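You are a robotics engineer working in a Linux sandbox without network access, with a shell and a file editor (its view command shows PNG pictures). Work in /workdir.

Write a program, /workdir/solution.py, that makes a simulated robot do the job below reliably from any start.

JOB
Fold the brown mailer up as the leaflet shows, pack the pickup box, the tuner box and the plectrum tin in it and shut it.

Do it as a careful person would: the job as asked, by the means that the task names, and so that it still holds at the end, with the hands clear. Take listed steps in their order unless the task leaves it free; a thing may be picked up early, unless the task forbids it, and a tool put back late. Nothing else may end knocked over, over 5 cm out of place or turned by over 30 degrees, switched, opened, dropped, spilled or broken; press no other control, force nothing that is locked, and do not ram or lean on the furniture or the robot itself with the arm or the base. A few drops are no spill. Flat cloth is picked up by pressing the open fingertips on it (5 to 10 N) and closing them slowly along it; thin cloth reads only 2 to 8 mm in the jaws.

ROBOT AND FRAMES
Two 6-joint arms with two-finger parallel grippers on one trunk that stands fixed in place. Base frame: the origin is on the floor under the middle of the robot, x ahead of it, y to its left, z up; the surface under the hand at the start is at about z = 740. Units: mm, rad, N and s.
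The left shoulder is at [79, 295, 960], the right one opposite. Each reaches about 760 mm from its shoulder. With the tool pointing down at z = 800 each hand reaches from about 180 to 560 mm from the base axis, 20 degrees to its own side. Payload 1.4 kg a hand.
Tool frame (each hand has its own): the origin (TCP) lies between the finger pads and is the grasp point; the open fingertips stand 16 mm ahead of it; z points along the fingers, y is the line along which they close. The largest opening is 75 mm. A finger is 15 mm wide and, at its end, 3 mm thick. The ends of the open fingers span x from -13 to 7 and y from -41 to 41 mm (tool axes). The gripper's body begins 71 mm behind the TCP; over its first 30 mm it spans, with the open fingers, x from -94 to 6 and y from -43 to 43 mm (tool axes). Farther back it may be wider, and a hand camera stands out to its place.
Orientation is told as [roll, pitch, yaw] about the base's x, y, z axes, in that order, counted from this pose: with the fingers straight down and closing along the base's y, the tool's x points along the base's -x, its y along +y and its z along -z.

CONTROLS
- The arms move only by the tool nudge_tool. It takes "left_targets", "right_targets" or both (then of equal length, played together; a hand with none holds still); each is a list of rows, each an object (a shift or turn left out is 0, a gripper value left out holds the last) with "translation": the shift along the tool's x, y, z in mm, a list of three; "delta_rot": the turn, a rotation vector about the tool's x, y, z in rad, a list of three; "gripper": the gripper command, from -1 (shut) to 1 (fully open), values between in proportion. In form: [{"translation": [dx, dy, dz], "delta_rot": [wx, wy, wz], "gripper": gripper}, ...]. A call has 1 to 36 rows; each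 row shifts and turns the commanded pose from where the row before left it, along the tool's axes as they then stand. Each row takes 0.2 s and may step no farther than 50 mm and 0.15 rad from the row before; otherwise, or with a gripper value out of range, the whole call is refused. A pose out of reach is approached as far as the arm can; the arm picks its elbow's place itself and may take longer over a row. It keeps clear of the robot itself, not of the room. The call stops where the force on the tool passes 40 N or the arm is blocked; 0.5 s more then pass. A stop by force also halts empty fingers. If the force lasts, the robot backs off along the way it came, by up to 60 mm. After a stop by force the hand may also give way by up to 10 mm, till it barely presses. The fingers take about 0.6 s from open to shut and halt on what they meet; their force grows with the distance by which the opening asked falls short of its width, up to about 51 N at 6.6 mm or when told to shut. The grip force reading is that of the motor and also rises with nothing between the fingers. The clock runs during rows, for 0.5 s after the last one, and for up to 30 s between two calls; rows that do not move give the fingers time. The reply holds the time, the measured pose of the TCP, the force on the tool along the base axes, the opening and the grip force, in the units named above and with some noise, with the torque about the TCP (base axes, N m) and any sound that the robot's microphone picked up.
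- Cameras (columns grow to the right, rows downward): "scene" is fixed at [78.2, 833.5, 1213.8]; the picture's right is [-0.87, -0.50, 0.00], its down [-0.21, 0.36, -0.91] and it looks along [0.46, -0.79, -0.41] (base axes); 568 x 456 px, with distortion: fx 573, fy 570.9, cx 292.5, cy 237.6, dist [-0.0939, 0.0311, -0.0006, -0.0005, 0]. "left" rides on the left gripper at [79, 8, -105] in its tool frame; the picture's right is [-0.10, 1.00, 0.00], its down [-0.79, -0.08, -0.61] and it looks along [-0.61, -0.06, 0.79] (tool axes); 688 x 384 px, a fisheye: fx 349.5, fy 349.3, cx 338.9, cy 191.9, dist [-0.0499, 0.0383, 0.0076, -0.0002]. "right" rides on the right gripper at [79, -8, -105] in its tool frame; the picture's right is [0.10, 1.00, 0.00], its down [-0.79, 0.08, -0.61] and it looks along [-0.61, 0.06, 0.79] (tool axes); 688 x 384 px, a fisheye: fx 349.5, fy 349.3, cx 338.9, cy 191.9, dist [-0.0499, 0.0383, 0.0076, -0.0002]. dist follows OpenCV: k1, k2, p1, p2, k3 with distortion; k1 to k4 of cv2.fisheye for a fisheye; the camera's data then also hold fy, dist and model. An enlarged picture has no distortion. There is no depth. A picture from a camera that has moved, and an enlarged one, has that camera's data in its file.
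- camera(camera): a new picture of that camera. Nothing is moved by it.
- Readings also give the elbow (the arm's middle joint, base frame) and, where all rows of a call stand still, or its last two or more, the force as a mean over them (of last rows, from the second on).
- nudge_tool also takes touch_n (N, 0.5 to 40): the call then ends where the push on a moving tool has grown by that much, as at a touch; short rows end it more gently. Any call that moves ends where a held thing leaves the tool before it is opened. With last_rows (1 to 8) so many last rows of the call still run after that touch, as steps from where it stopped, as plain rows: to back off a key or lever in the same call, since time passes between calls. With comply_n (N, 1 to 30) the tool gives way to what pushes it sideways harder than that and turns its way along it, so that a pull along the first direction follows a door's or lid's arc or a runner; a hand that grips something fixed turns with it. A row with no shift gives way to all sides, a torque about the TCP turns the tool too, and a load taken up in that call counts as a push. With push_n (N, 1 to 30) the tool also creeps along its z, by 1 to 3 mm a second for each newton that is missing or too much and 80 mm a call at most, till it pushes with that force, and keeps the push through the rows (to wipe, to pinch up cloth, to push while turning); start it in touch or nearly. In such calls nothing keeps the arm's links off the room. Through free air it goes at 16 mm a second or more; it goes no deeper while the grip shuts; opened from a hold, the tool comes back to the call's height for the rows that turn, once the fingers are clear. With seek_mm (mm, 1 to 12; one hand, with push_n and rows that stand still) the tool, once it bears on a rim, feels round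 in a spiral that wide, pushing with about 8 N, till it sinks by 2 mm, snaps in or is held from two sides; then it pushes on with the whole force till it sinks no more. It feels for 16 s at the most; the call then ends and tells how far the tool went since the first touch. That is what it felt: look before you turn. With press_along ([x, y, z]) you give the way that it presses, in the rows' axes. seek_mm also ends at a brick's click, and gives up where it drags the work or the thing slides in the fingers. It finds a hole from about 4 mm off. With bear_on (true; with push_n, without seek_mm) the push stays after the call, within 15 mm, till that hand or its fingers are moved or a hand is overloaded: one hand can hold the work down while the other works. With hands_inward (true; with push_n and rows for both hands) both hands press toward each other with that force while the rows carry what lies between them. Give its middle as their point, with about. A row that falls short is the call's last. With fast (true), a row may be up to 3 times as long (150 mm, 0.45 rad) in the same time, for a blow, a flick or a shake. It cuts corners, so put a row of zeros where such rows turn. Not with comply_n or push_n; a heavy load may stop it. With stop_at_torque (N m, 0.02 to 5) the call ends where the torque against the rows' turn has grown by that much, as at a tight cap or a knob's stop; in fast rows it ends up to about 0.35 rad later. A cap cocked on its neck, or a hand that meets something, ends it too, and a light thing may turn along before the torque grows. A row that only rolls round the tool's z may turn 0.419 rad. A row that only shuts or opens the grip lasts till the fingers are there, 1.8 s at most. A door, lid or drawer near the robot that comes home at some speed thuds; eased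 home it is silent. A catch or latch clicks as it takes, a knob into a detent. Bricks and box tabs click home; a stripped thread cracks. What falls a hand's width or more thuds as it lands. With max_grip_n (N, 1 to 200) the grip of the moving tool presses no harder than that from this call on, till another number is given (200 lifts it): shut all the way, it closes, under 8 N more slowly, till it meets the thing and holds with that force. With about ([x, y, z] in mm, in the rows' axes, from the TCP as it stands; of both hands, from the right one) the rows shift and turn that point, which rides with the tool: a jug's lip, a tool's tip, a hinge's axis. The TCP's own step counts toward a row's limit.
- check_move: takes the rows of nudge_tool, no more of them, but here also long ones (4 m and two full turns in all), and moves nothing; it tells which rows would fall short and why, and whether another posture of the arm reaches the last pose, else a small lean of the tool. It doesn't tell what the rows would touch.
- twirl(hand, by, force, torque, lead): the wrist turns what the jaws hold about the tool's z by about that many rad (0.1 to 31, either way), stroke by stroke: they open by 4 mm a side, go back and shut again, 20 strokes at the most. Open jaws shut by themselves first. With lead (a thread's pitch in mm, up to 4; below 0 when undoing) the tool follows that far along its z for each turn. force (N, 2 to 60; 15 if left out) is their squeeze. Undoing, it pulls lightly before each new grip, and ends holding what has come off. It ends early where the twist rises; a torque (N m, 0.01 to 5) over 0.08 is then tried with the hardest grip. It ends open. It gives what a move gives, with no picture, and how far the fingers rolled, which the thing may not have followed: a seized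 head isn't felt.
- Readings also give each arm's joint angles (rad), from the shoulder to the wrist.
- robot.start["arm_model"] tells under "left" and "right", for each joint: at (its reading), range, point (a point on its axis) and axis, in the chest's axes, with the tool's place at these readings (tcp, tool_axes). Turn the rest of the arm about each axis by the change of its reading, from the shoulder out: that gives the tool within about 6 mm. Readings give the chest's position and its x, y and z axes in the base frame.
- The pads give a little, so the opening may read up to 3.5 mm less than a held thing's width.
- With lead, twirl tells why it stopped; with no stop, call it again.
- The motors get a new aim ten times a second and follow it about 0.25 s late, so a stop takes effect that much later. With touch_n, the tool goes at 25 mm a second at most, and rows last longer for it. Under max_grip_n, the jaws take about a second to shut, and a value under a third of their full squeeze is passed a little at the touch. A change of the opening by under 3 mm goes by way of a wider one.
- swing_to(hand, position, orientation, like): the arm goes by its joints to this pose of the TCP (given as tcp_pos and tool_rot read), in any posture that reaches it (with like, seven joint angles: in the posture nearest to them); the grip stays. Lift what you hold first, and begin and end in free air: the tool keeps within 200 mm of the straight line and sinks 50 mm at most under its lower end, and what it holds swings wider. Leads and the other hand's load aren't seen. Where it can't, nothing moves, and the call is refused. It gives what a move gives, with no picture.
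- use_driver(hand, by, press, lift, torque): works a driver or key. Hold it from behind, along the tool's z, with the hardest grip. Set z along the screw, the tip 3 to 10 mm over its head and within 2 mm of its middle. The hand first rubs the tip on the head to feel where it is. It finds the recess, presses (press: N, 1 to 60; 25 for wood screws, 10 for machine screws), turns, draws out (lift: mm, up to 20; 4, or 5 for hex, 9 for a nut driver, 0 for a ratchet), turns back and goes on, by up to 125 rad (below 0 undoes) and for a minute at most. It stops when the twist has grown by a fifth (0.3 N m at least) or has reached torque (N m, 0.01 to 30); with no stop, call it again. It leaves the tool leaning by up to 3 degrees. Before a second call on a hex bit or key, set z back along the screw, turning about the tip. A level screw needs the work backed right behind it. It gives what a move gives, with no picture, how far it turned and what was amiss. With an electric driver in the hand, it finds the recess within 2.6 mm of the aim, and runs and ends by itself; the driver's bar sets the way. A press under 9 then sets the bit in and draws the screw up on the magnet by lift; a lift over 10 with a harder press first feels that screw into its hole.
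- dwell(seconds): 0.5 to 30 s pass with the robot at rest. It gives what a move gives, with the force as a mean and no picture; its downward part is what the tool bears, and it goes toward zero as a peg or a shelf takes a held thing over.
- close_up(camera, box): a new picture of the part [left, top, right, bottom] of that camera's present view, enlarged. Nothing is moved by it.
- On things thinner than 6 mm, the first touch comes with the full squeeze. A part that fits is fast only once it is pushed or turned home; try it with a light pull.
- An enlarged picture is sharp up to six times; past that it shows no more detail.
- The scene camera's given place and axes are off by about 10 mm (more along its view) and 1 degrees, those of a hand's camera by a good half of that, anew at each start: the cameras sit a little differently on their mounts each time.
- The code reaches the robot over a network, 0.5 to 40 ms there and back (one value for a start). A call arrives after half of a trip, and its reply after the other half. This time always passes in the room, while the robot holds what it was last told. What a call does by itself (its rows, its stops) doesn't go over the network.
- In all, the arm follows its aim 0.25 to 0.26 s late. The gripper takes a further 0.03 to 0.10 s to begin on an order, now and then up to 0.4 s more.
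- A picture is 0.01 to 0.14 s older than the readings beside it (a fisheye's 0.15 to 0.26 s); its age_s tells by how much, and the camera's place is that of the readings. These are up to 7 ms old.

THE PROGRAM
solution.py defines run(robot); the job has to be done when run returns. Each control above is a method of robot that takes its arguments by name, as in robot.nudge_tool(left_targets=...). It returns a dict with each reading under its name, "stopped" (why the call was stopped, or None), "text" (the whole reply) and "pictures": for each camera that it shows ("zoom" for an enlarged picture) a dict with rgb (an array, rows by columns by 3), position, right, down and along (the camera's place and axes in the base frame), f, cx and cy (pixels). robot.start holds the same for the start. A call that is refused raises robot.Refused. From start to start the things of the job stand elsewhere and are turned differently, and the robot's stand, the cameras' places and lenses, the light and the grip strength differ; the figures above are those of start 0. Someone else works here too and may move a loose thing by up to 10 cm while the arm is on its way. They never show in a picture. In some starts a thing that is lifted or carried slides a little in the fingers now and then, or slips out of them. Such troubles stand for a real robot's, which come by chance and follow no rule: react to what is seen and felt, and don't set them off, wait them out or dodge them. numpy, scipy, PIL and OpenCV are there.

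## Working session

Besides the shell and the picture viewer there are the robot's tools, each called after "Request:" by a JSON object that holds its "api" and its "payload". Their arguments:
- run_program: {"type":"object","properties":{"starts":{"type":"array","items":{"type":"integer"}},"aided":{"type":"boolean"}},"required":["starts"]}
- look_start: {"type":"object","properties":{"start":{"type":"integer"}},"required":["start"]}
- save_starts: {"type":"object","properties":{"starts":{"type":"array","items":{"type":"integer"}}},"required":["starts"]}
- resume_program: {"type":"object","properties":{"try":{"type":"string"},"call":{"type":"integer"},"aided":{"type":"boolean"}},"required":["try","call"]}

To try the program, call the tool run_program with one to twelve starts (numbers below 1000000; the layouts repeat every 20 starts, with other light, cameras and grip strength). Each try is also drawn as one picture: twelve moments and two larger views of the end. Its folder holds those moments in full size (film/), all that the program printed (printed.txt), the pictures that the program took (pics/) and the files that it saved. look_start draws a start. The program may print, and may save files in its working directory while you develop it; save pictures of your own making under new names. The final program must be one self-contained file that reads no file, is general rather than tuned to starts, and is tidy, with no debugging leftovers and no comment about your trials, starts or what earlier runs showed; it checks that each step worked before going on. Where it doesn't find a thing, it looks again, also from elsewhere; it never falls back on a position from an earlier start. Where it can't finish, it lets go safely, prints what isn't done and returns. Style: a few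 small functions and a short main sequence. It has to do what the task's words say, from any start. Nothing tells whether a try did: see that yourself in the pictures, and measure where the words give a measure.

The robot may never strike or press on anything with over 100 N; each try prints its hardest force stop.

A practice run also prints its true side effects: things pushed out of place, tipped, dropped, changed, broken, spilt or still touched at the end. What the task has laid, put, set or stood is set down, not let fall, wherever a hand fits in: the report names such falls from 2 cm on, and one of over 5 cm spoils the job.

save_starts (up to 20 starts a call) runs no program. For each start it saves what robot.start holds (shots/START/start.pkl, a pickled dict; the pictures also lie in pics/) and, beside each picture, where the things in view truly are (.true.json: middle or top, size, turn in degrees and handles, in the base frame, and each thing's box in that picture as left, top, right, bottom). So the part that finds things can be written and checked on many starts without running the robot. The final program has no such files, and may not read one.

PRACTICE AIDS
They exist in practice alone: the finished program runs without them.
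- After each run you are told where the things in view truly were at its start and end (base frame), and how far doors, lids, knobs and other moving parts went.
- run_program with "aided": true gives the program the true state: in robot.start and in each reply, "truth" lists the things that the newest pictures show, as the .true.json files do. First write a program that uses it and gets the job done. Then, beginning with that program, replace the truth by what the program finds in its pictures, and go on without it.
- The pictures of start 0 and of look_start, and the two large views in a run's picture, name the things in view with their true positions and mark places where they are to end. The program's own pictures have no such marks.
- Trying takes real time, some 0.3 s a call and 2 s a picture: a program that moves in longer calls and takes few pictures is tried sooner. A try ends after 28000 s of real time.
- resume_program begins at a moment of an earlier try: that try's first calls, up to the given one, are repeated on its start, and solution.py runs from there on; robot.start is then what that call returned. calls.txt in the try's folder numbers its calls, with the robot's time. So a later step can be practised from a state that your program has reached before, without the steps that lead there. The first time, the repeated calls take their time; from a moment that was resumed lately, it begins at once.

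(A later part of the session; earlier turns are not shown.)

```bash
cd /workdir && cat src/g_lid.py src/y_main.py
```

```text
# ---------------------------------------------------------------- the lid

LEAN = 84
LID = Crease(BACK.at(LEAN, 67.8, behind=0), (1, 0, 0))


def flap_crease(lid, lean=LEAN):
    return Crease(BACK.at(lean, 67.8, behind=0) + 99.6 * LID.along(lid), LID.along(lid), LID.along(lid + 90))


def wing_crease(side):
    return Crease(LID.at(LEAN, 50, side * 77.1, 0), (0, side, 0), LID.along(LEAN + 90))


SLANT = 65


def lid_hand(rig, side, box, angle=LEAN):
    """A hand that comes at the lid's edge from the side, one finger in front of the lid and one behind."""
    return Hand(rig, side, box, turn((0, 1, 0), 90 - angle) @ leaning(side, SLANT, 0, (0, 1, 0)))


def hold_lid(rig, side, box, angles):
    """Grip the lid's edge over a wing, wherever it leans, and stand it nearly upright unless it hangs forward."""
    lid, lean = Crease(BACK.at(angles['back'], 67.8, behind=0), (1, 0, 0)), angles['back'] + angles['lid']
    grip_edge(lid_hand(rig, side, box, max(lean, LEAN)), lid.at(lean, 46, side * 68, -25 * sin(angles[NAME[side] + ' wing'])), 70, 100)
    lean = lean if lean > 100 else LEAN
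    rig.go(side, lid_hand(rig, side, box, lean).at(LID.at(lean, 46, side * 68, 0)), step=15, tag='stood')


def hold_rim(rig, side, box):
    """Press the box down by a side wall's top edge, which lies between the fingertips; gives the way out again."""
    hand = Hand(rig, side, box, leaning(side, 60))
    hand.point = vec(-2, np.sign(hand.R[2, 1]) * 6, 16)
    way = [(*hand.at((0, side * 135, 110)), 12), hand.at((0, side * 95, 77))]
    hand.go(*way, step=30, free=True)
    hand.go(hand.at((0, side * 79.5, 75)), hand.at((0, side * 80, 69)), box[:3, :3] @ (0, -3 * side, -22), step=6, tag='hold')
    hand.go((), push_n=20, bear_on=True, press_along=(-rig[side].pose[2, :3]).tolist(), tag='bear')
    return side, way[::-1]


def crease_flap(rig, side, box, angles):
    """Grip the flap and break in the lid's crease and its own. A lid that hangs forward is first bent back."""
    def place(lid, angle):
        return flap_crease(lid).at(angle, 24, side * 46, 0)

    start, bend = np.clip(angles['back'] + angles['lid'], 80, 150), np.clip(angles['flap'], 0, 60)
    grip_edge(lid_hand(rig, side, box, min(start + bend, 148)), place(start, bend), distance=105 if start < 105 else 75)
    first = ((110, 45, -1), (80, 50, -3), (66, 66, -4), (62, 110, -4)) if start > 122 else ((84, max(bend, 25), -2), (84, 55, -2))
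    for lid, angle, force in (*first, (76, 96, -3), (100, 60, 1), (115, 45, 2), (126, 38, 3), (118, 42, 0), (109, 44, 0)):
        rig.go(side, lid_hand(rig, side, box, lid + angle).at(place(lid, angle), LID.force(lid, force)), step=15, tag=f'c{lid}')
    rig.go(side, 44, backed(rig[side].goal, 75), step=25, tag='let go')


def fingertip(hand, opening, front=True):
    """The end of the pad of the finger that is nearer to the robot, or of the other one."""
    return vec(0, np.sign(hand.R[0, 1]) * (-1 if front else 1) * opening / 2, 16)


def wing_grip(rig, side, box, angle, opening, force=0, behind=3, reach=38):
    """The waypoint with the front fingertip on a wing's outer face."""
    wing, hand = wing_crease(side), lid_hand(rig, side, box)
    hand.point = fingertip(hand, opening)
    return *hand.at(wing.at(angle, reach, 0, behind), wing.force(angle, force)), opening


def fold_wing(rig, side, box, angles):
    """Break in a wing's crease, push the wing round with one finger, then squeeze it toward the lid with both."""
    bend = angles[NAME[side] + ' wing']
    if bend < 45:
        grip_edge(lid_hand(rig, side, box), wing_crease(side).at(0, 20, behind=max(0, -30 * sin(bend))), distance=82)
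        carry(rig, side, [wing_crease(side).turned(box, angle) for angle in (15, 30, 45, 60, 45, 32)], step=15, tag='bent')
        rig.go(side, 44, backed(rig[side].goal, 65), step=25, tag='let go')
    rig.go(side, wing_grip(rig, side, box, 0, 40, behind=15, reach=90), wing_grip(rig, side, box, 0, 40, behind=12), step=30, free=True, tag='behind')
    rig.go(side, *[wing_grip(rig, side, box, angle, opening, 1.2 * (angle < 130), 6 if angle < 60 else 2)
                   for angle, opening in ((40, 45), (70, 55), (100, 52), (120, 42), (140, 31), (160, 17))], step=10, tag='round')
    rig.go(side, (*wing_grip(rig, side, box, 175, 7)[:2], 0), step=5, rest=2, tag='squeezed')
    note('   N', rig.reply[NAME[side] + '_grasp_force'])


def leave_wings(rig, box):
    rig.move({side: [wing_grip(rig, side, box, angle, opening) for angle, opening in ((140, 33), (110, 50), (80, 55))]
              + [wing_grip(rig, side, box, 80, 55, behind=60)] for side in NAME}, step=15, tag='off')


def tuck_flap(rig, side, box):
    """Lead the flap round with the front finger, take lid and flap down between both, and push the lid on with the rear one."""
    hand = Hand(rig, side, box, None)

    def at(place, ahead, opening, force, front=True):
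        hand.R = leaning(side, 32, ahead, (0, 1, 0))
        hand.point = fingertip(hand, opening, front)
        return *hand.at(place, force), opening

    def on_flap(lid, angle, ahead, opening, onward, down=0, reach=44, behind=2):
        flap = flap_crease(lid, 91)
        return at(flap.at(angle, reach, 0, behind), ahead, opening, flap.force(angle, onward) + down * DOWN)

    def on_lid(lid, reach, ahead, opening, force, behind=2):
        return at(LID.at(lid, reach, 0, behind), ahead, opening, LID.force(lid, force), False)

    above = on_flap(100, 47, 0, 74, 0, 0, 47, 20)
    hand.go((frame(p=box[:3, 1] * side * 110) @ above[0], 74), above, step=30, free=True, tag='above')
    for stage in ((114, 54, 0, 74, .7), (130, 70, 3, 64, 1.1), (135, 82, 6, 64, 1.6), (136, 95, 9, 60, 2.3), (136, 108, 13, 55, 2.8),
                  (138, 115, 16, 55, 3), (141, 119, 19, 51, 2.5, 1.5), (147, 119, 24, 51, 2, 2.5), (155, 119, 29, 52, 2, 2.5)):
        hand.go(on_flap(*stage), step=6, tag=f'v{stage[0]},{stage[1]}')
    hand.go(on_lid(160, 54, 15, 66, 4), step=6, tag='off flap')
    hand.go(on_lid(168, 55, 3, 74, 4), on_lid(180, 58, 0, 74, 6), step=8, tag='pressed')
    hand.go(on_lid(180, 58, 0, 74, 0, 100), step=15, tag='off')


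# ---------------------------------------------------------------- the job

def draw_back(rig):
    """Let go and take both hands out of the work, along their fingers."""
    for side, arm in rig.arms.items():
        arm.relax()
        parted = arm.width > 1
        for way in (arm.width + 14 * parted, backed(arm.goal, 30), 75 * parted, frame(p=(0, 0, 30)) @ backed(arm.goal, 80)):
            with suppress(Failed):
                rig.go(side, way, step=15)


def recover(rig, bench):
    """After trouble, put down a thing that is still held, and draw back."""
    hold = bench and bench.hold
    if hold and hold.is_kept(rig):
        with suppress(Failed):
            here = rig[hold.side].goal
            rig.go(hold.side, frame(p=(0, 0, max(0, TABLE + 120 - here[2, 3]))) @ here, beside(bench, hold.side), step=15)
            put_aside(rig, bench, hold, keep_out(bench))
    draw_back(rig)


def attempt(rig, bench, job, step, aims, done):
    """Take a step till a look shows that it has worked."""
    for count in range(S.get('tries', 4)):
        note('==', job, count, rig.reply['time_s']); S['job'] = job
        try:
            step()
            bench.look(rig, aims=aims)
        except Failed as trouble:
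            note('TROUBLE', str(trouble)[:150]); shot(rig, 'trouble', (0, 0, 70), 190)
            print(f'Trouble with {job}: {trouble}')
            recover(rig, bench)
            bench.look(rig, aims=aims)
        if done(bench.angles):
            return
    raise Failed('it does not come out as it should')


def in_the_way(rig, bench):
    """The things that lie where the work will be, the worst first, and the map of that."""
    spare = keep_out(bench, pry_side(rig, bench.box))
    margins = {name: bench.room.at(footprint(name, T), spare).min() for name, T in bench.things.items()}
    return sorted((name for name in margins if margins[name] < 3), key=margins.get), spare


def make_room(rig, bench):
    names, spare = in_the_way(rig, bench)
    for name in names:
        put_aside(rig, bench, pick(rig, bench, name, 0), spare)


def pinch_wing(rig, bench, side):
    """Take hold of a wing of the flat blank, prying it up unless it already stands off the table."""
    ahead = wing_slant(rig, side, bench.box)
    if bench.angles[NAME[side] + ' wing'] > 18:
        grip_edge(Hand(rig, side, bench.box, leaning(side, 45, ahead)), (177, side * 104, 28), 52, 70)
    else:
        holder = hold_down(rig, -side, frame(p=apply(bench.box, (150, -side * 50, 0))), (0, 0), 18, 10, opening=20, force=22)
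        bench.confirm(rig, side)
        pinch_panel(rig, side, bench.box, 177, 77.1, 58.4, 35, ahead)
        let_up(rig, holder)


def raise_back(rig, bench):
    side = pry_side(rig, bench.box)
    if bench.angles['back'] < 18:
        pinch_wing(rig, bench, side)
        drag(rig, bench, side, flat_station(bench))
        start_walls(rig, side, bench.box)
        drag(rig, bench, side, bench.station)
        rig.go(side, 56, backed(rig[side].goal, 55), step=15)
        bench.look(rig, aims={'back': 35, 'front': 14})
    if bench.angles['back'] >= 18:
        holder = hold_down(rig, -side, bench.box, (-31, 0), inward=20, ahead=min(44, 44 - (381 - bench.box[0, 3]) / 3), force=18)
        bench.confirm(rig, side)
        fold_back(rig, side, bench.box, bench.angles)
        let_up(rig, holder)


def raise_front(rig, bench):
    restation(rig, bench)
    holder = hold_down(rig, LEFT, bench.box, (29, 8), inward=40, force=22, brace=vec(-3, 0, 0), entry=0)
    bench.confirm(rig, RIGHT)
    fold_front(rig, RIGHT, bench.box)
    let_up(rig, holder)


def turn_ears(rig, bench, side):
    """The fingers that hold the floor down are open, which keeps the front and the back wall from leaning in."""
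    restation(rig, bench)
    holder = hold_down(rig, -side, bench.box, (0, -side * 34), inward=30, opening=56, entry=4)
    bench.confirm(rig, side)
    for name, wall in (('front', FRONT), ('back', BACK)):
        if bench.angles[f'{NAME[side]} {name} ear'] <= 68:
            fold_ear(rig, side, bench.box, wall, bench.angles[name])
    stand_by(rig, side, bench.box)
    let_up(rig, holder)


def raise_side(rig, bench, side):
    restation(rig, bench)
    holder = hold_wall(rig, -side, bench.box, bench.angles)
    bench.confirm(rig, side)
    flatten_wing(rig, side, bench.box, bench.angles)
    bench.look(rig, side)
    fold_side(rig, side, bench.box, bench.angles)
    stand_by(rig, side, bench.box)
    let_up(rig, holder)


def pack(rig, bench, name):
    hold = pick(rig, bench, name, 20)
    if not hold.packs or gap(bench.box, bench.station)[0] > 30:
        put_aside(rig, bench, hold, keep_out(bench))
        hold = pick(rig, bench, name, 100)
    if hold.packs and put_in(rig, bench, hold, CARD + sum(size[2] for key, size in THINGS.items() if key not in bench.things)):
        del bench.things[name]


def fold_wings(rig, bench):
    """While one wing is flat, a hand holds the lid there; the last wing is folded against the hand that keeps the first."""
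    last = flatter_wing(bench)
    flat = bench.angles[NAME[last] + ' wing'] < 45
    if flat:
        restation(rig, bench)
        hold_lid(rig, last, bench.box, bench.angles)
        bench.confirm(rig, -last)
    fold_wing(rig, -last, bench.box, bench.angles)
    if flat:
        rig.go(last, 40, backed(rig[last].goal, 95), step=25, free=True)
    bench.look(rig, last)
    fold_wing(rig, last, bench.box, bench.angles)
    set_crease(rig)
    leave_wings(rig, bench.box)


def shut(rig, bench):
    restation(rig, bench, slack=(35, .25))
    holder = hold_rim(rig, LEFT, bench.box)
    bench.confirm(rig, RIGHT)
    crease_flap(rig, RIGHT, bench.box, bench.angles)
    bench.look(rig, RIGHT, aims={'lid': 8, 'flap': 47})
    tuck_flap(rig, RIGHT, bench.box)
    let_up(rig, holder)
    rig.go(RIGHT, bench.box @ tool(vec(-60, -60, 225), leaning(RIGHT, 35, 10, (0, 1, 0))))


def press_home(rig, bench):
    let_up(rig, hold_down(rig, RIGHT, bench.box @ frame(p=(0, 0, 66)), (-33, 0), force=12, brace=vec(-3, 0, 0)))


def steps(rig, bench):
    """The job's steps: what each is, how it is taken, the angles that it aims at and how to tell that it has worked."""
    yield 'making room', lambda: make_room(rig, bench), {}, lambda a: not in_the_way(rig, bench)[0]
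    yield 'the back wall', lambda: raise_back(rig, bench), {'back': 85}, lambda a: a['back'] > 70
    yield 'the front wall', lambda: raise_front(rig, bench), {'front': 82}, lambda a: a['front'] > 70
    for side, name in NAME.items():
        ears = {name + ' front ear': 94, name + ' back ear': 86}
        yield f'the {name} ears', lambda: turn_ears(rig, bench, side), ears, lambda a: min(map(a.get, ears)) > 68
    for side, name in reversed(NAME.items()):
        wall, clicks = {f'{name} {part}': 90 for part in ('outer', 'top', 'inner')}, rig.clicks
        yield f'the {name} side', lambda: raise_side(rig, bench, side), wall, lambda a: rig.clicks > clicks and a[name + ' outer'] > 78
    for thing in THINGS:
        yield f'packing the {thing}', lambda: pack(rig, bench, thing), {}, lambda a: thing not in bench.things
    wings = {'left wing': 104, 'right wing': 104}
    yield "the lid's wings", lambda: fold_wings(rig, bench), wings, lambda a: min(map(a.get, wings)) > 86
    home = {'lid': 91, 'flap': 87}
    yield 'shutting the lid', lambda: shut(rig, bench), home, lambda a: a['back'] + a['lid'] > 165
    yield 'pressing the lid home', lambda: press_home(rig, bench), home, lambda a: a['back'] + a['lid'] > 175


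def run(robot):
    rig, bench, job = Rig(robot), None, 'finding the mailer and the things'
    try:
        bench = Bench(rig, calibrate(rig))
        for job, *step in steps(rig, bench):
            attempt(rig, bench, job, *step)
    except Failed as trouble:
        recover(rig, bench)
        print(f'Not done: {job} and all that comes after it ({trouble}).')
    else:
        print('The mailer is folded, packed and shut.')
```

```bash
cd /workdir && python3 dev/t8.py 95; python3 dev/t8.py 94; python3 dev/t8.py 88; cat dev/t8.py; diff dev/src_094/g_lid.py src/g_lid.py; diff dev/src_092/g_lid.py src/g_lid.py | head -80
```

```text
095_110012  100, 50 e 0 | 109, 70 e 1 | 122, 86 e 4 | 128, 93 e 4 | 124,110 e10 | 133,115 e 2 | 152,115 e 2 -> 94 85
095_120013  124, 65 e 2 | 124, 65 e-3 | 135, 68 e 1 | 141, 78 e-0 | 141, 91 e 1 | 145,113 e 2 | 154,111 e-1 -> 92 88
095_130015   99, 41 e 1 | 118, 52 e-2 | 137, 59 e-1 | 143, 66 e-3 | 145, 76 e-4 | 157, 78 e-8 | 175, 36 e-6 -> 92 24
095_130015   97, 44 e 1 |  97, 44 e 3 | 111, 44 e13 |  99, 44 e32 | 115, 44 e24 | 109, 57 e21 | 117, 60 e21 -> 20 66
095_130015  102, 48 e 1 | 118, 54 e-1 | 137, 62 e-0 | 143, 71 e-1 | 146, 80 e-2 | 158, 83 e-9 | 170, 75 e-13 -> 89 37
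095_140017  116, 58 e 1 | 116, 58 e-1 | 134, 71 e 2 | 134, 88 e 1 | 137, 98 e 4 | 140,115 e 3 | 150,115 e 1 -> 92 88
095_160019   99, 50 e 2 | 109, 70 e 0 | 123, 84 e 3 | 128, 91 e 4 | 131,100 e 6 | 131,115 e 3 | 150,115 e 3 -> 92 88
095_170009  129, 55 e-3 | 129, 55 e-1 | 140, 57 e 2 | 147, 64 e-1 | 152, 75 e-2 | 161, 82 e-10 | 172, 75 e-12 -> 87 46
095_170009  140, 46 e-1 | 140, 46 e-1 | 149, 49 e 3 | 157, 54 e 0 | 165, 60 e 3 | 174, 56 e-4 | 177, 40 e-3 -> 87 39
095_170009   99, 39 e-1 |  99, 39 e 1 | 118, 37 e12 | 118, 37 e15 | 118, 37 e18 | 111, 56 e20 | 117, 58 e19 -> 21 64
095_180003  101, 41 e 3 | 121, 49 e-5 | 139, 56 e-4 | 144, 64 e-4 | 146, 75 e-5 | 162, 65 e-10 | 174, 56 e-12 -> 90 29
095_180003   98, 40 e 1 | 100, 40 e 1 | 122, 31 e 3 | 122, 31 e 7 | 120, 31 e13 | 113, 55 e17 | 115, 66 e17 -> 22 63
095_180003   99, 44 e 2 | 117, 54 e-3 | 135, 61 e-3 | 141, 69 e-3 | 143, 80 e-2 | 151, 89 e-5 | 161, 83 e-12 -> 89 36
095_190006  103, 43 e 1 | 112, 61 e 0 | 128, 77 e 1 | 136, 82 e-1 | 136, 94 e-1 | 139,115 e 2 | 150,115 e-1 -> 92 88
095_210008  100, 45 e-2 | 109, 64 e 1 | 124, 81 e 3 | 131, 88 e 2 | 131,100 e 3 | 129,115 e 2 | 149,115 e-2 -> 87 92
096_210008  100, 47 e-1 | 112, 62 e 2 | 128, 78 e 2 | 135, 83 e-0 | 135, 94 e 1 | 139,115 e 3 | 148,115 e 0 -> 92 87
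096_230015  100, 42 e 1 | 117, 58 e-2 | 135, 68 e-1 | 142, 76 e-2 | 145, 84 e-3 | 145,103 e-5 | 153,114 e-1 -> 95 84
096_240017  100, 48 e 2 | 114, 62 e-0 | 127, 79 e 1 | 132, 88 e 2 | 132, 99 e 4 | 136,115 e 3 | 146,115 e 1 -> 92 88
096_250018   99, 48 e-3 | 109, 67 e 5 | 121, 89 e 9 | 121,102 e11 | 111,115 e19 | 117,115 e12 | 131,115 e12 -> 20 76
096_260009   93, 58 e 1 | 108, 75 e 1 | 123, 85 e 7 | 129, 92 e 8 | 131,102 e10 | 131,114 e 7 | 149,114 e 4 -> 94 86
096_270003  100, 41 e 2 | 116, 56 e-1 | 133, 69 e-2 | 139, 77 e-3 | 142, 88 e-2 | 147, 99 e-6 | 158, 94 e-10 -> 86 50
096_270003  100, 42 e 2 | 119, 57 e-3 | 136, 67 e-2 | 142, 74 e-3 | 146, 85 e-3 | 149, 99 e-6 | 161, 92 e-12 -> 86 48
096_270003  101, 40 e 2 | 118, 55 e-2 | 136, 65 e-2 | 142, 71 e-4 | 144, 84 e-3 | 148,100 e-5 | 158, 93 e-10 -> 87 47
096_280010   95, 55 e-1 | 109, 73 e 1 | 123, 88 e 4 | 126, 97 e 6 | 126,110 e10 | 129,114 e 4 | 145,114 e 0 -> 92 87
096_320012   99, 47 e 1 | 111, 65 e 2 | 127, 78 e 3 | 135, 83 e-1 | 135, 93 e-0 | 138,115 e 1 | 149,115 e-0 -> 92 87
096_330014  101, 45 e 0 | 113, 61 e 2 | 129, 76 e 3 | 137, 81 e 0 | 137, 92 e-2 | 139,115 e 1 | 149,115 e-1 -> 92 88
096_40007   103, 44 e 1 | 114, 60 e 1 | 132, 73 e 0 | 139, 77 e-2 | 142, 87 e-3 | 145,102 e-5 | 158, 95 e-11 -> 86 50
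096_40007   101, 42 e 3 | 117, 59 e-3 | 135, 67 e-2 | 141, 74 e-3 | 144, 86 e-3 | 147,102 e-5 | 161, 93 e-9 -> 86 50
096_40007   100, 42 e 2 | 117, 56 e-3 | 135, 64 e-2 | 142, 73 e-3 | 142, 85 e-4 | 148,102 e-6 | 157, 96 e-12 -> 86 49
096_40007   101, 42 e 2 | 118, 54 e-4 | 135, 65 e-1 | 141, 72 e-3 | 143, 84 e-3 | 145,104 e-3 | 154, 98 e-9 -> 86 50
094_1001     97, 49 e 1 | 106, 74 e 1 | 105, 61 e18 | 108, 66 e22 | 115, 68 e21 -> 22 69
094_1001     94, 53 e-0 |  94, 53 e 2 | 103, 61 e20 | 108, 65 e20 | 115, 65 e20 -> 22 70
094_298009  100, 45 e 2 | 110, 67 e 0 | 136, 93 e-3 | 136,115 e 1 | 147,115 e-1 -> 92 88
094_310000   97, 49 e-2 | 107, 74 e 1 | 113, 99 e13 | 108,115 e17 | 117,115 e14 -> 19 78
094_310000   98, 53 e 2 | 106, 76 e 2 | 105, 66 e16 | 105, 71 e20 | 113, 73 e19 -> 19 71
094_310000   98, 53 e 3 | 105, 74 e-1 | 106, 67 e14 | 106, 67 e18 | 114, 70 e17 -> 20 74
094_421002  101, 46 e 2 | 112, 66 e-1 | 135,101 e 3 | 137,115 e 1 | 151,115 e 3 -> 96 83
094_800014   99, 44 e-1 | 115, 58 e-2 | 138, 86 e-2 | 141,109 e 4 | 151,114 e 3 -> 92 87
094_865006   96, 48 e 4 | 106, 72 e-1 | 105, 61 e15 | 107, 65 e18 | 114, 67 e18 -> 21 67
094_865006   96, 50 e 2 | 105, 73 e 0 | 106, 61 e16 | 108, 65 e20 | 114, 68 e20 -> 21 76
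094_976007   95, 49 e 1 | 106, 74 e-1 | 108, 86 e11 | 108, 68 e20 | 113, 72 e19 -> 21 66
094_976007   97, 49 e 1 | 108, 72 e-1 | 113,101 e10 | 108, 65 e18 | 114, 68 e17 -> 20 68
094_976007  100, 49 e 2 | 109, 72 e-1 | 115,102 e 9 | 109, 65 e16 | 115, 68 e16 -> 22 71
095_110012  100, 50 e 0 | 109, 70 e 1 | 122, 86 e 4 | 128, 93 e 4 | 124,110 e10 | 133,115 e 2 | 152,115 e 2 -> 94 85
095_120013  124, 65 e 2 | 124, 65 e-3 | 135, 68 e 1 | 141, 78 e-0 | 141, 91 e 1 | 145,113 e 2 | 154,111 e-1 -> 92 88
095_130015   99, 41 e 1 | 118, 52 e-2 | 137, 59 e-1 | 143, 66 e-3 | 145, 76 e-4 | 157, 78 e-8 | 175, 36 e-6 -> 92 24
095_130015   97, 44 e 1 |  97, 44 e 3 | 111, 44 e13 |  99, 44 e32 | 115, 44 e24 | 109, 57 e21 | 117, 60 e21 -> 20 66
095_130015  102, 48 e 1 | 118, 54 e-1 | 137, 62 e-0 | 143, 71 e-1 | 146, 80 e-2 | 158, 83 e-9 | 170, 75 e-13 -> 89 37
095_140017  116, 58 e 1 | 116, 58 e-1 | 134, 71 e 2 | 134, 88 e 1 | 137, 98 e 4 | 140,115 e 3 | 150,115 e 1 -> 92 88
095_160019   99, 50 e 2 | 109, 70 e 0 | 123, 84 e 3 | 128, 91 e 4 | 131,100 e 6 | 131,115 e 3 | 150,115 e 3 -> 92 88
095_170009  129, 55 e-3 | 129, 55 e-1 | 140, 57 e 2 | 147, 64 e-1 | 152, 75 e-2 | 161, 82 e-10 | 172, 75 e-12 -> 87 46
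095_170009  140, 46 e-1 | 140, 46 e-1 | 149, 49 e 3 | 157, 54 e 0 | 165, 60 e 3 | 174, 56 e-4 | 177, 40 e-3 -> 87 39
095_170009   99, 39 e-1 |  99, 39 e 1 | 118, 37 e12 | 118, 37 e15 | 118, 37 e18 | 111, 56 e20 | 117, 58 e19 -> 21 64
095_180003  101, 41 e 3 | 121, 49 e-5 | 139, 56 e-4 | 144, 64 e-4 | 146, 75 e-5 | 162, 65 e-10 | 174, 56 e-12 -> 90 29
095_180003   98, 40 e 1 | 100, 40 e 1 | 122, 31 e 3 | 122, 31 e 7 | 120, 31 e13 | 113, 55 e17 | 115, 66 e17 -> 22 63
095_180003   99, 44 e 2 | 117, 54 e-3 | 135, 61 e-3 | 141, 69 e-3 | 143, 80 e-2 | 151, 89 e-5 | 161, 83 e-12 -> 89 36
095_190006  103, 43 e 1 | 112, 61 e 0 | 128, 77 e 1 | 136, 82 e-1 | 136, 94 e-1 | 139,115 e 2 | 150,115 e-1 -> 92 88
095_210008  100, 45 e-2 | 109, 64 e 1 | 124, 81 e 3 | 131, 88 e 2 | 131,100 e 3 | 129,115 e 2 | 149,115 e-2 -> 87 92
096_210008  100, 47 e-1 | 112, 62 e 2 | 128, 78 e 2 | 135, 83 e-0 | 135, 94 e 1 | 139,115 e 3 | 148,115 e 0 -> 92 87
096_230015  100, 42 e 1 | 117, 58 e-2 | 135, 68 e-1 | 142, 76 e-2 | 145, 84 e-3 | 145,103 e-5 | 153,114 e-1 -> 95 84
096_240017  100, 48 e 2 | 114, 62 e-0 | 127, 79 e 1 | 132, 88 e 2 | 132, 99 e 4 | 136,115 e 3 | 146,115 e 1 -> 92 88
096_250018   99, 48 e-3 | 109, 67 e 5 | 121, 89 e 9 | 121,102 e11 | 111,115 e19 | 117,115 e12 | 131,115 e12 -> 20 76
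096_260009   93, 58 e 1 | 108, 75 e 1 | 123, 85 e 7 | 129, 92 e 8 | 131,102 e10 | 131,114 e 7 | 149,114 e 4 -> 94 86
096_270003  100, 41 e 2 | 116, 56 e-1 | 133, 69 e-2 | 139, 77 e-3 | 142, 88 e-2 | 147, 99 e-6 | 158, 94 e-10 -> 86 50
096_270003  100, 42 e 2 | 119, 57 e-3 | 136, 67 e-2 | 142, 74 e-3 | 146, 85 e-3 | 149, 99 e-6 | 161, 92 e-12 -> 86 48
096_270003  101, 40 e 2 | 118, 55 e-2 | 136, 65 e-2 | 142, 71 e-4 | 144, 84 e-3 | 148,100 e-5 | 158, 93 e-10 -> 87 47
096_280010   95, 55 e-1 | 109, 73 e 1 | 123, 88 e 4 | 126, 97 e 6 | 126,110 e10 | 129,114 e 4 | 145,114 e 0 -> 92 87
096_320012   99, 47 e 1 | 111, 65 e 2 | 127, 78 e 3 | 135, 83 e-1 | 135, 93 e-0 | 138,115 e 1 | 149,115 e-0 -> 92 87
096_330014  101, 45 e 0 | 113, 61 e 2 | 129, 76 e 3 | 137, 81 e 0 | 137, 92 e-2 | 139,115 e 1 | 149,115 e-1 -> 92 88
096_40007   103, 44 e 1 | 114, 60 e 1 | 132, 73 e 0 | 139, 77 e-2 | 142, 87 e-3 | 145,102 e-5 | 158, 95 e-11 -> 86 50
096_40007   101, 42 e 3 | 117, 59 e-3 | 135, 67 e-2 | 141, 74 e-3 | 144, 86 e-3 | 147,102 e-5 | 161, 93 e-9 -> 86 50
096_40007   100, 42 e 2 | 117, 56 e-3 | 135, 64 e-2 | 142, 73 e-3 | 142, 85 e-4 | 148,102 e-6 | 157, 96 e-12 -> 86 49
096_40007   101, 42 e 2 | 118, 54 e-4 | 135, 65 e-1 | 141, 72 e-3 | 143, 84 e-3 | 145,104 e-3 | 154, 98 e-9 -> 86 50
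088_116     102, 45 e 1 | 113, 63 e-2 | 137, 92 e-3 | 137,115 e 2 | 147,115 e-0 -> 92 88
088_2003    103, 43 e 1 | 112, 63 e-0 | 137, 89 e-3 | 137,115 e 1 | 149,115 e-1 -> 92 88
088_217     101, 44 e 3 | 111, 67 e-1 | 136, 93 e-3 | 136,115 e 1 | 150,115 e-1 -> 92 88
088_3005    102, 43 e-0 | 111, 62 e-0 | 134, 94 e-0 | 132,115 e 4 | 147,115 e 1 -> 92 87
088_319     104, 43 e 2 | 114, 60 e-1 | 140, 89 e-2 | 140,115 e 3 | 148,115 e 1 -> 92 87
088_40007   104, 41 e 2 | 116, 57 e-3 | 140, 83 e-6 | 142,110 e-0 | 151,115 e-1 -> 92 88
088_50009   102, 44 e-1 | 112, 67 e 1 | 139, 92 e-2 | 139,115 e 3 | 151,115 e 2 -> 92 88
088_60011   102, 44 e 1 | 112, 66 e-2 | 138, 93 e-2 | 138,115 e 2 | 151,115 e 0 -> 92 88
088_700012  101, 45 e 3 | 109, 66 e-1 | 134, 96 e-1 | 136,115 e-0 | 150,115 e-1 -> 92 88
088_900015  101, 44 e 3 | 112, 65 e-2 | 138, 94 e-3 | 138,115 e 1 | 148,115 e-1 -> 92 87
090_6003    102, 43 e 1 | 111, 64 e-0 | 135, 92 e-2 | 135,115 e 4 | 148,115 e 2 -> 92 88
094_1001     97, 49 e 1 | 106, 74 e 1 | 105, 61 e18 | 108, 66 e22 | 115, 68 e21 -> 22 69
094_1001     94, 53 e-0 |  94, 53 e 2 | 103, 61 e20 | 108, 65 e20 | 115, 65 e20 -> 22 70
094_298009  100, 45 e 2 | 110, 67 e 0 | 136, 93 e-3 | 136,115 e 1 | 147,115 e-1 -> 92 88
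094_310000   97, 49 e-2 | 107, 74 e 1 | 113, 99 e13 | 108,115 e17 | 117,115 e14 -> 19 78
094_310000   98, 53 e 2 | 106, 76 e 2 | 105, 66 e16 | 105, 71 e20 | 113, 73 e19 -> 19 71
094_310000   98, 53 e 3 | 105, 74 e-1 | 106, 67 e14 | 106, 67 e18 | 114, 70 e17 -> 20 74
094_421002  101, 46 e 2 | 112, 66 e-1 | 135,101 e 3 | 137,115 e 1 | 151,115 e 3 -> 96 83
094_800014   99, 44 e-1 | 115, 58 e-2 | 138, 86 e-2 | 141,109 e 4 | 151,114 e 3 -> 92 87
094_865006   96, 48 e 4 | 106, 72 e-1 | 105, 61 e15 | 107, 65 e18 | 114, 67 e18 -> 21 67
094_865006   96, 50 e 2 | 105, 73 e 0 | 106, 61 e16 | 108, 65 e20 | 114, 68 e20 -> 21 76
094_976007   95, 49 e 1 | 106, 74 e-1 | 108, 86 e11 | 108, 68 e20 | 113, 72 e19 -> 21 66
094_976007   97, 49 e 1 | 108, 72 e-1 | 113,101 e10 | 108, 65 e18 | 114, 68 e17 -> 20 68
094_976007  100, 49 e 2 | 109, 72 e-1 | 115,102 e 9 | 109, 65 e16 | 115, 68 e16 -> 22 71
095_110012  100, 50 e 0 | 109, 70 e 1 | 122, 86 e 4 | 128, 93 e 4 | 124,110 e10 | 133,115 e 2 | 152,115 e 2 -> 94 85
095_120013  124, 65 e 2 | 124, 65 e-3 | 135, 68 e 1 | 141, 78 e-0 | 141, 91 e 1 | 145,113 e 2 | 154,111 e-1 -> 92 88
095_130015   99, 41 e 1 | 118, 52 e-2 | 137, 59 e-1 | 143, 66 e-3 | 145, 76 e-4 | 157, 78 e-8 | 175, 36 e-6 -> 92 24
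095_130015   97, 44 e 1 |  97, 44 e 3 | 111, 44 e13 |  99, 44 e32 | 115, 44 e24 | 109, 57 e21 | 117, 60 e21 -> 20 66
095_130015  102, 48 e 1 | 118, 54 e-1 | 137, 62 e-0 | 143, 71 e-1 | 146, 80 e-2 | 158, 83 e-9 | 170, 75 e-13 -> 89 37
095_140017  116, 58 e 1 | 116, 58 e-1 | 134, 71 e 2 | 134, 88 e 1 | 137, 98 e 4 | 140,115 e 3 | 150,115 e 1 -> 92 88
095_160019   99, 50 e 2 | 109, 70 e 0 | 123, 84 e 3 | 128, 91 e 4 | 131,100 e 6 | 131,115 e 3 | 150,115 e 3 -> 92 88
095_170009  129, 55 e-3 | 129, 55 e-1 | 140, 57 e 2 | 147, 64 e-1 | 152, 75 e-2 | 161, 82 e-10 | 172, 75 e-12 -> 87 46
095_170009  140, 46 e-1 | 140, 46 e-1 | 149, 49 e 3 | 157, 54 e 0 | 165, 60 e 3 | 174, 56 e-4 | 177, 40 e-3 -> 87 39
095_170009   99, 39 e-1 |  99, 39 e 1 | 118, 37 e12 | 118, 37 e15 | 118, 37 e18 | 111, 56 e20 | 117, 58 e19 -> 21 64
095_180003  101, 41 e 3 | 121, 49 e-5 | 139, 56 e-4 | 144, 64 e-4 | 146, 75 e-5 | 162, 65 e-10 | 174, 56 e-12 -> 90 29
095_180003   98, 40 e 1 | 100, 40 e 1 | 122, 31 e 3 | 122, 31 e 7 | 120, 31 e13 | 113, 55 e17 | 115, 66 e17 -> 22 63
095_180003   99, 44 e 2 | 117, 54 e-3 | 135, 61 e-3 | 141, 69 e-3 | 143, 80 e-2 | 151, 89 e-5 | 161, 83 e-12 -> 89 36
095_190006  103, 43 e 1 | 112, 61 e 0 | 128, 77 e 1 | 136, 82 e-1 | 136, 94 e-1 | 139,115 e 2 | 150,115 e-1 -> 92 88
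095_210008  100, 45 e-2 | 109, 64 e 1 | 124, 81 e 3 | 131, 88 e 2 | 131,100 e 3 | 129,115 e 2 | 149,115 e-2 -> 87 92
096_210008  100, 47 e-1 | 112, 62 e 2 | 128, 78 e 2 | 135, 83 e-0 | 135, 94 e 1 | 139,115 e 3 | 148,115 e 0 -> 92 87
096_230015  100, 42 e 1 | 117, 58 e-2 | 135, 68 e-1 | 142, 76 e-2 | 145, 84 e-3 | 145,103 e-5 | 153,114 e-1 -> 95 84
096_240017  100, 48 e 2 | 114, 62 e-0 | 127, 79 e 1 | 132, 88 e 2 | 132, 99 e 4 | 136,115 e 3 | 146,115 e 1 -> 92 88
096_250018   99, 48 e-3 | 109, 67 e 5 | 121, 89 e 9 | 121,102 e11 | 111,115 e19 | 117,115 e12 | 131,115 e12 -> 20 76
096_260009   93, 58 e 1 | 108, 75 e 1 | 123, 85 e 7 | 129, 92 e 8 | 131,102 e10 | 131,114 e 7 | 149,114 e 4 -> 94 86
096_270003  100, 41 e 2 | 116, 56 e-1 | 133, 69 e-2 | 139, 77 e-3 | 142, 88 e-2 | 147, 99 e-6 | 158, 94 e-10 -> 86 50
096_270003  100, 42 e 2 | 119, 57 e-3 | 136, 67 e-2 | 142, 74 e-3 | 146, 85 e-3 | 149, 99 e-6 | 161, 92 e-12 -> 86 48
096_270003  101, 40 e 2 | 118, 55 e-2 | 136, 65 e-2 | 142, 71 e-4 | 144, 84 e-3 | 148,100 e-5 | 158, 93 e-10 -> 87 47
096_280010   95, 55 e-1 | 109, 73 e 1 | 123, 88 e 4 | 126, 97 e 6 | 126,110 e10 | 129,114 e 4 | 145,114 e 0 -> 92 87
096_320012   99, 47 e 1 | 111, 65 e 2 | 127, 78 e 3 | 135, 83 e-1 | 135, 93 e-0 | 138,115 e 1 | 149,115 e-0 -> 92 87
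096_330014  101, 45 e 0 | 113, 61 e 2 | 129, 76 e 3 | 137, 81 e 0 | 137, 92 e-2 | 139,115 e 1 | 149,115 e-1 -> 92 88
096_40007   103, 44 e 1 | 114, 60 e 1 | 132, 73 e 0 | 139, 77 e-2 | 142, 87 e-3 | 145,102 e-5 | 158, 95 e-11 -> 86 50
096_40007   101, 42 e 3 | 117, 59 e-3 | 135, 67 e-2 | 141, 74 e-3 | 144, 86 e-3 | 147,102 e-5 | 161, 93 e-9 -> 86 50
096_40007   100, 42 e 2 | 117, 56 e-3 | 135, 64 e-2 | 142, 73 e-3 | 142, 85 e-4 | 148,102 e-6 | 157, 96 e-12 -> 86 49
096_40007   101, 42 e 2 | 118, 54 e-4 | 135, 65 e-1 | 141, 72 e-3 | 143, 84 e-3 | 145,104 e-3 | 154, 98 e-9 -> 86 50
import re,glob,sys
for f in sorted(glob.glob('runs/0[89]*_start*/log.txt')):
    if int(f[5:8])<int(sys.argv[1]): continue
    st={};row=[]
    for ln in open(f):
        if ']look' not in ln:
            for k,v in re.findall(r' (l|tf|bw)=(-?\d+)',ln): st[k]=int(v)
        m=re.match(r'\[\d+\](above|v\d+,\d+|pressed|off) .*r:(-?\d+),(-?\d+),(-?\d+) e(-?\d+),(-?\d+),(-?\d+)',ln)
        if m and 'l' in st:
            if m[1]=='above': row=[]
            if m[1] in('above','v114,54','v130,70','v135,82','v136,95','v138,115','v147,119'): row.append(f"{st['l']+st['bw']:3d},{st['tf']:3d} e{m[5]:>2}")
            if m[1]=='pressed' and row: print(f[5:-8].replace('start','').ljust(11),' | '.join(row),'->',st['l'],st['tf']); row=[]
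26c26
<     """Grip the lid's edge over a wing, wherever it leans, and stand it nearly upright."""
---
>     """Grip the lid's edge over a wing, wherever it leans, and stand it nearly upright unless it hangs forward."""
29c29,30
<     rig.go(side, lid_hand(rig, side, box).at(LID.at(LEAN, 46, side * 68, 0)), step=15, tag='stood')
---
>     lean = lean if lean > 100 else LEAN
>     rig.go(side, lid_hand(rig, side, box, lean).at(LID.at(lean, 46, side * 68, 0)), step=15, tag='stood')
49,51c50,52
<     grip_edge(lid_hand(rig, side, box, min(start + bend, 158)), place(start, bend))
<     first = ((110, 45, -1), (80, 50, -3), (66, 66, -4)) if start > 110 else ((84, max(bend, 25), -2), (84, 55, -2))
<     for lid, angle, force in (*first, (78, 90, -3), (100, 60, 1), (115, 45, 2), (126, 38, 3), (118, 42, 0), (109, 44, 0)):
---
>     grip_edge(lid_hand(rig, side, box, min(start + bend, 148)), place(start, bend), distance=105 if start < 105 else 75)
>     first = ((110, 45, -1), (80, 50, -3), (66, 66, -4), (62, 110, -4)) if start > 122 else ((84, max(bend, 25), -2), (84, 55, -2))
>     for lid, angle, force in (*first, (76, 96, -3), (100, 60, 1), (115, 45, 2), (126, 38, 3), (118, 42, 0), (109, 44, 0)):
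87,88c88,89
< def shut_lid(rig, side, box):
<     """Lead the flap round with the front finger, take lid and flap down between both, and press the lid home with the rear one."""
---
> def tuck_flap(rig, side, box):
>     """Lead the flap round with the front finger, take lid and flap down between both, and push the lid on with the rear one."""
103c104
<     above = on_flap(101, 44, 0, 74, 0, 0, 54, 18)
---
>     above = on_flap(100, 47, 0, 74, 0, 0, 47, 20)
105,106c106,107
<     for stage in ((114, 54, 0, 74, .7), (131, 68, 3, 74, 1.1), (136, 80, 6, 74, 1.6), (136, 95, 9, 70, 2.3), (136, 108, 13, 61, 2.8),
<                   (138, 115, 16, 56, 3), (141, 119, 19, 51, 2.5, 1.5), (147, 119, 24, 51, 2, 2.5), (155, 119, 29, 52, 2, 2.5)):
---
>     for stage in ((114, 54, 0, 74, .7), (130, 70, 3, 64, 1.1), (135, 82, 6, 64, 1.6), (136, 95, 9, 60, 2.3), (136, 108, 13, 55, 2.8),
>                   (138, 115, 16, 55, 3), (141, 119, 19, 51, 2.5, 1.5), (147, 119, 24, 51, 2, 2.5), (155, 119, 29, 52, 2, 2.5)):
26c26
<     """Grip the lid's edge over a wing, wherever it leans, and stand it nearly upright."""
---
>     """Grip the lid's edge over a wing, wherever it leans, and stand it nearly upright unless it hangs forward."""
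29c29,30
<     rig.go(side, lid_hand(rig, side, box).at(LID.at(LEAN, 46, side * 68, 0)), step=15, tag='stood')
---
>     lean = lean if lean > 100 else LEAN
>     rig.go(side, lid_hand(rig, side, box, lean).at(LID.at(lean, 46, side * 68, 0)), step=15, tag='stood')
38c39
<     hand.go(hand.at((0, side * 81, 75)), hand.at((0, side * 81, 69)), box[:3, :3] @ (0, -3 * side, -22), step=6, tag='hold')
---
>     hand.go(hand.at((0, side * 79.5, 75)), hand.at((0, side * 80, 69)), box[:3, :3] @ (0, -3 * side, -22), step=6, tag='hold')
49,51c50,52
<     grip_edge(lid_hand(rig, side, box, min(start + bend, 158)), place(start, bend))
<     first = ((110, 45, -1), (80, 50, -3), (66, 66, -4)) if start > 110 else ((84, max(bend, 25), -2), (84, 55, -2))
<     for lid, angle, force in (*first, (78, 90, -3), (100, 60, 1), (115, 45, 2), (126, 38, 3), (118, 42, 0), (109, 44, 0)):
---
>     grip_edge(lid_hand(rig, side, box, min(start + bend, 148)), place(start, bend), distance=105 if start < 105 else 75)
>     first = ((110, 45, -1), (80, 50, -3), (66, 66, -4), (62, 110, -4)) if start > 122 else ((84, max(bend, 25), -2), (84, 55, -2))
>     for lid, angle, force in (*first, (76, 96, -3), (100, 60, 1), (115, 45, 2), (126, 38, 3), (118, 42, 0), (109, 44, 0)):
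72c73
<         grip_edge(lid_hand(rig, side, box), wing_crease(side).at(0, 20, behind=max(0, -30 * sin(bend))))
---
>         grip_edge(lid_hand(rig, side, box), wing_crease(side).at(0, 20, behind=max(0, -30 * sin(bend))), distance=82)
87,88c88,89
< def shut_lid(rig, side, box):
<     """Lead the flap round with the front finger, take lid and flap down between both, and press the lid home with the rear one."""
---
> def tuck_flap(rig, side, box):
>     """Lead the flap round with the front finger, take lid and flap down between both, and push the lid on with the rear one."""
103c104
<     above = on_flap(101, 44, 0, 74, 0, 0, 54, 18)
---
>     above = on_flap(100, 47, 0, 74, 0, 0, 47, 20)
105,106c106,107
<     for stage in ((114, 54, 0, 74, .7), (131, 68, 3, 74, 1.1), (136, 80, 6, 74, 1.6), (136, 95, 9, 70, 2.3), (136, 108, 13, 61, 2.8),
<                   (138, 115, 16, 56, 3), (141, 119, 19, 51, 2.5, 1.5), (147, 119, 24, 51, 2, 2.5), (155, 119, 29, 52, 2, 2.5)):
---
>     for stage in ((114, 54, 0, 74, .7), (130, 70, 3, 64, 1.1), (135, 82, 6, 64, 1.6), (136, 95, 9, 60, 2.3), (136, 108, 13, 55, 2.8),
>                   (138, 115, 16, 55, 3), (141, 119, 19, 51, 2.5, 1.5), (147, 119, 24, 51, 2, 2.5), (155, 119, 29, 52, 2, 2.5)):
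```

```bash
cd /workdir && grep -n -E '^==|TROUBLE|STOP|stop' runs/096_start40007/log.txt | head -60; wc -l runs/096_start40007/log.txt
```

```text
25:== making room 0 80.4
37:== the back wall 0 113.2
71:   STOP None ["right hand out of reach, approached as far as the arm can: row 6 (row 6: the arm would meet the robot's body; short by 21.0 mm and 0.07 rad)"]
74:   STOP None ["right hand out of reach, approached as far as the arm can: row 1 (row 1: the arm would meet the robot's body; short by 21.0 mm and 0.07 rad)"]
84:== the front wall 0 284.5
95:== the left ears 0 345.2
104:== the right ears 0 437.8
112:== the right side 0 530.6
148:== the left side 0 637.9
183:== packing the pickup box 0 739.1
198:== packing the tuner box 0 783.6
212:== packing the plectrum tin 0 826.5
223:   STOP stopped in row 2 (right hand): the force on the tool passed its limit at 40 N (the readings are from after the stop); the commanded pose is now the measured one ['stops so far: 1, the hardest at 40 N', 'stopped in row 2 (right hand): the force on the tool passed its limit at 40 N (the readings are from after the stop); the commanded pose is now the measured one']
224:TROUBLE stopped in row 2 (right hand): the force on the tool passed its limit at 40 N (the readings are from after the stop); the commanded pose is now the me
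227:   STOP None ['stops so far: 1, the hardest at 40 N']
230:   STOP stopped in row 2 (right hand): the force on the tool passed its limit at 40 N (the readings are from after the stop); the commanded pose is now the measured one ['stops so far: 2, the hardest at 40 N', 'stopped in row 2 (right hand): the force on the tool passed its limit at 40 N (the readings are from after the stop); the commanded pose is now the measured one']
232:== packing the plectrum tin 1 863.3
246:== the lid's wings 0 904.5
270:== shutting the lid 0 992.0
309:== shutting the lid 1 1061.9
349:== shutting the lid 2 1136.9
390:== shutting the lid 3 1214.4
427 runs/096_start40007/log.txt
```

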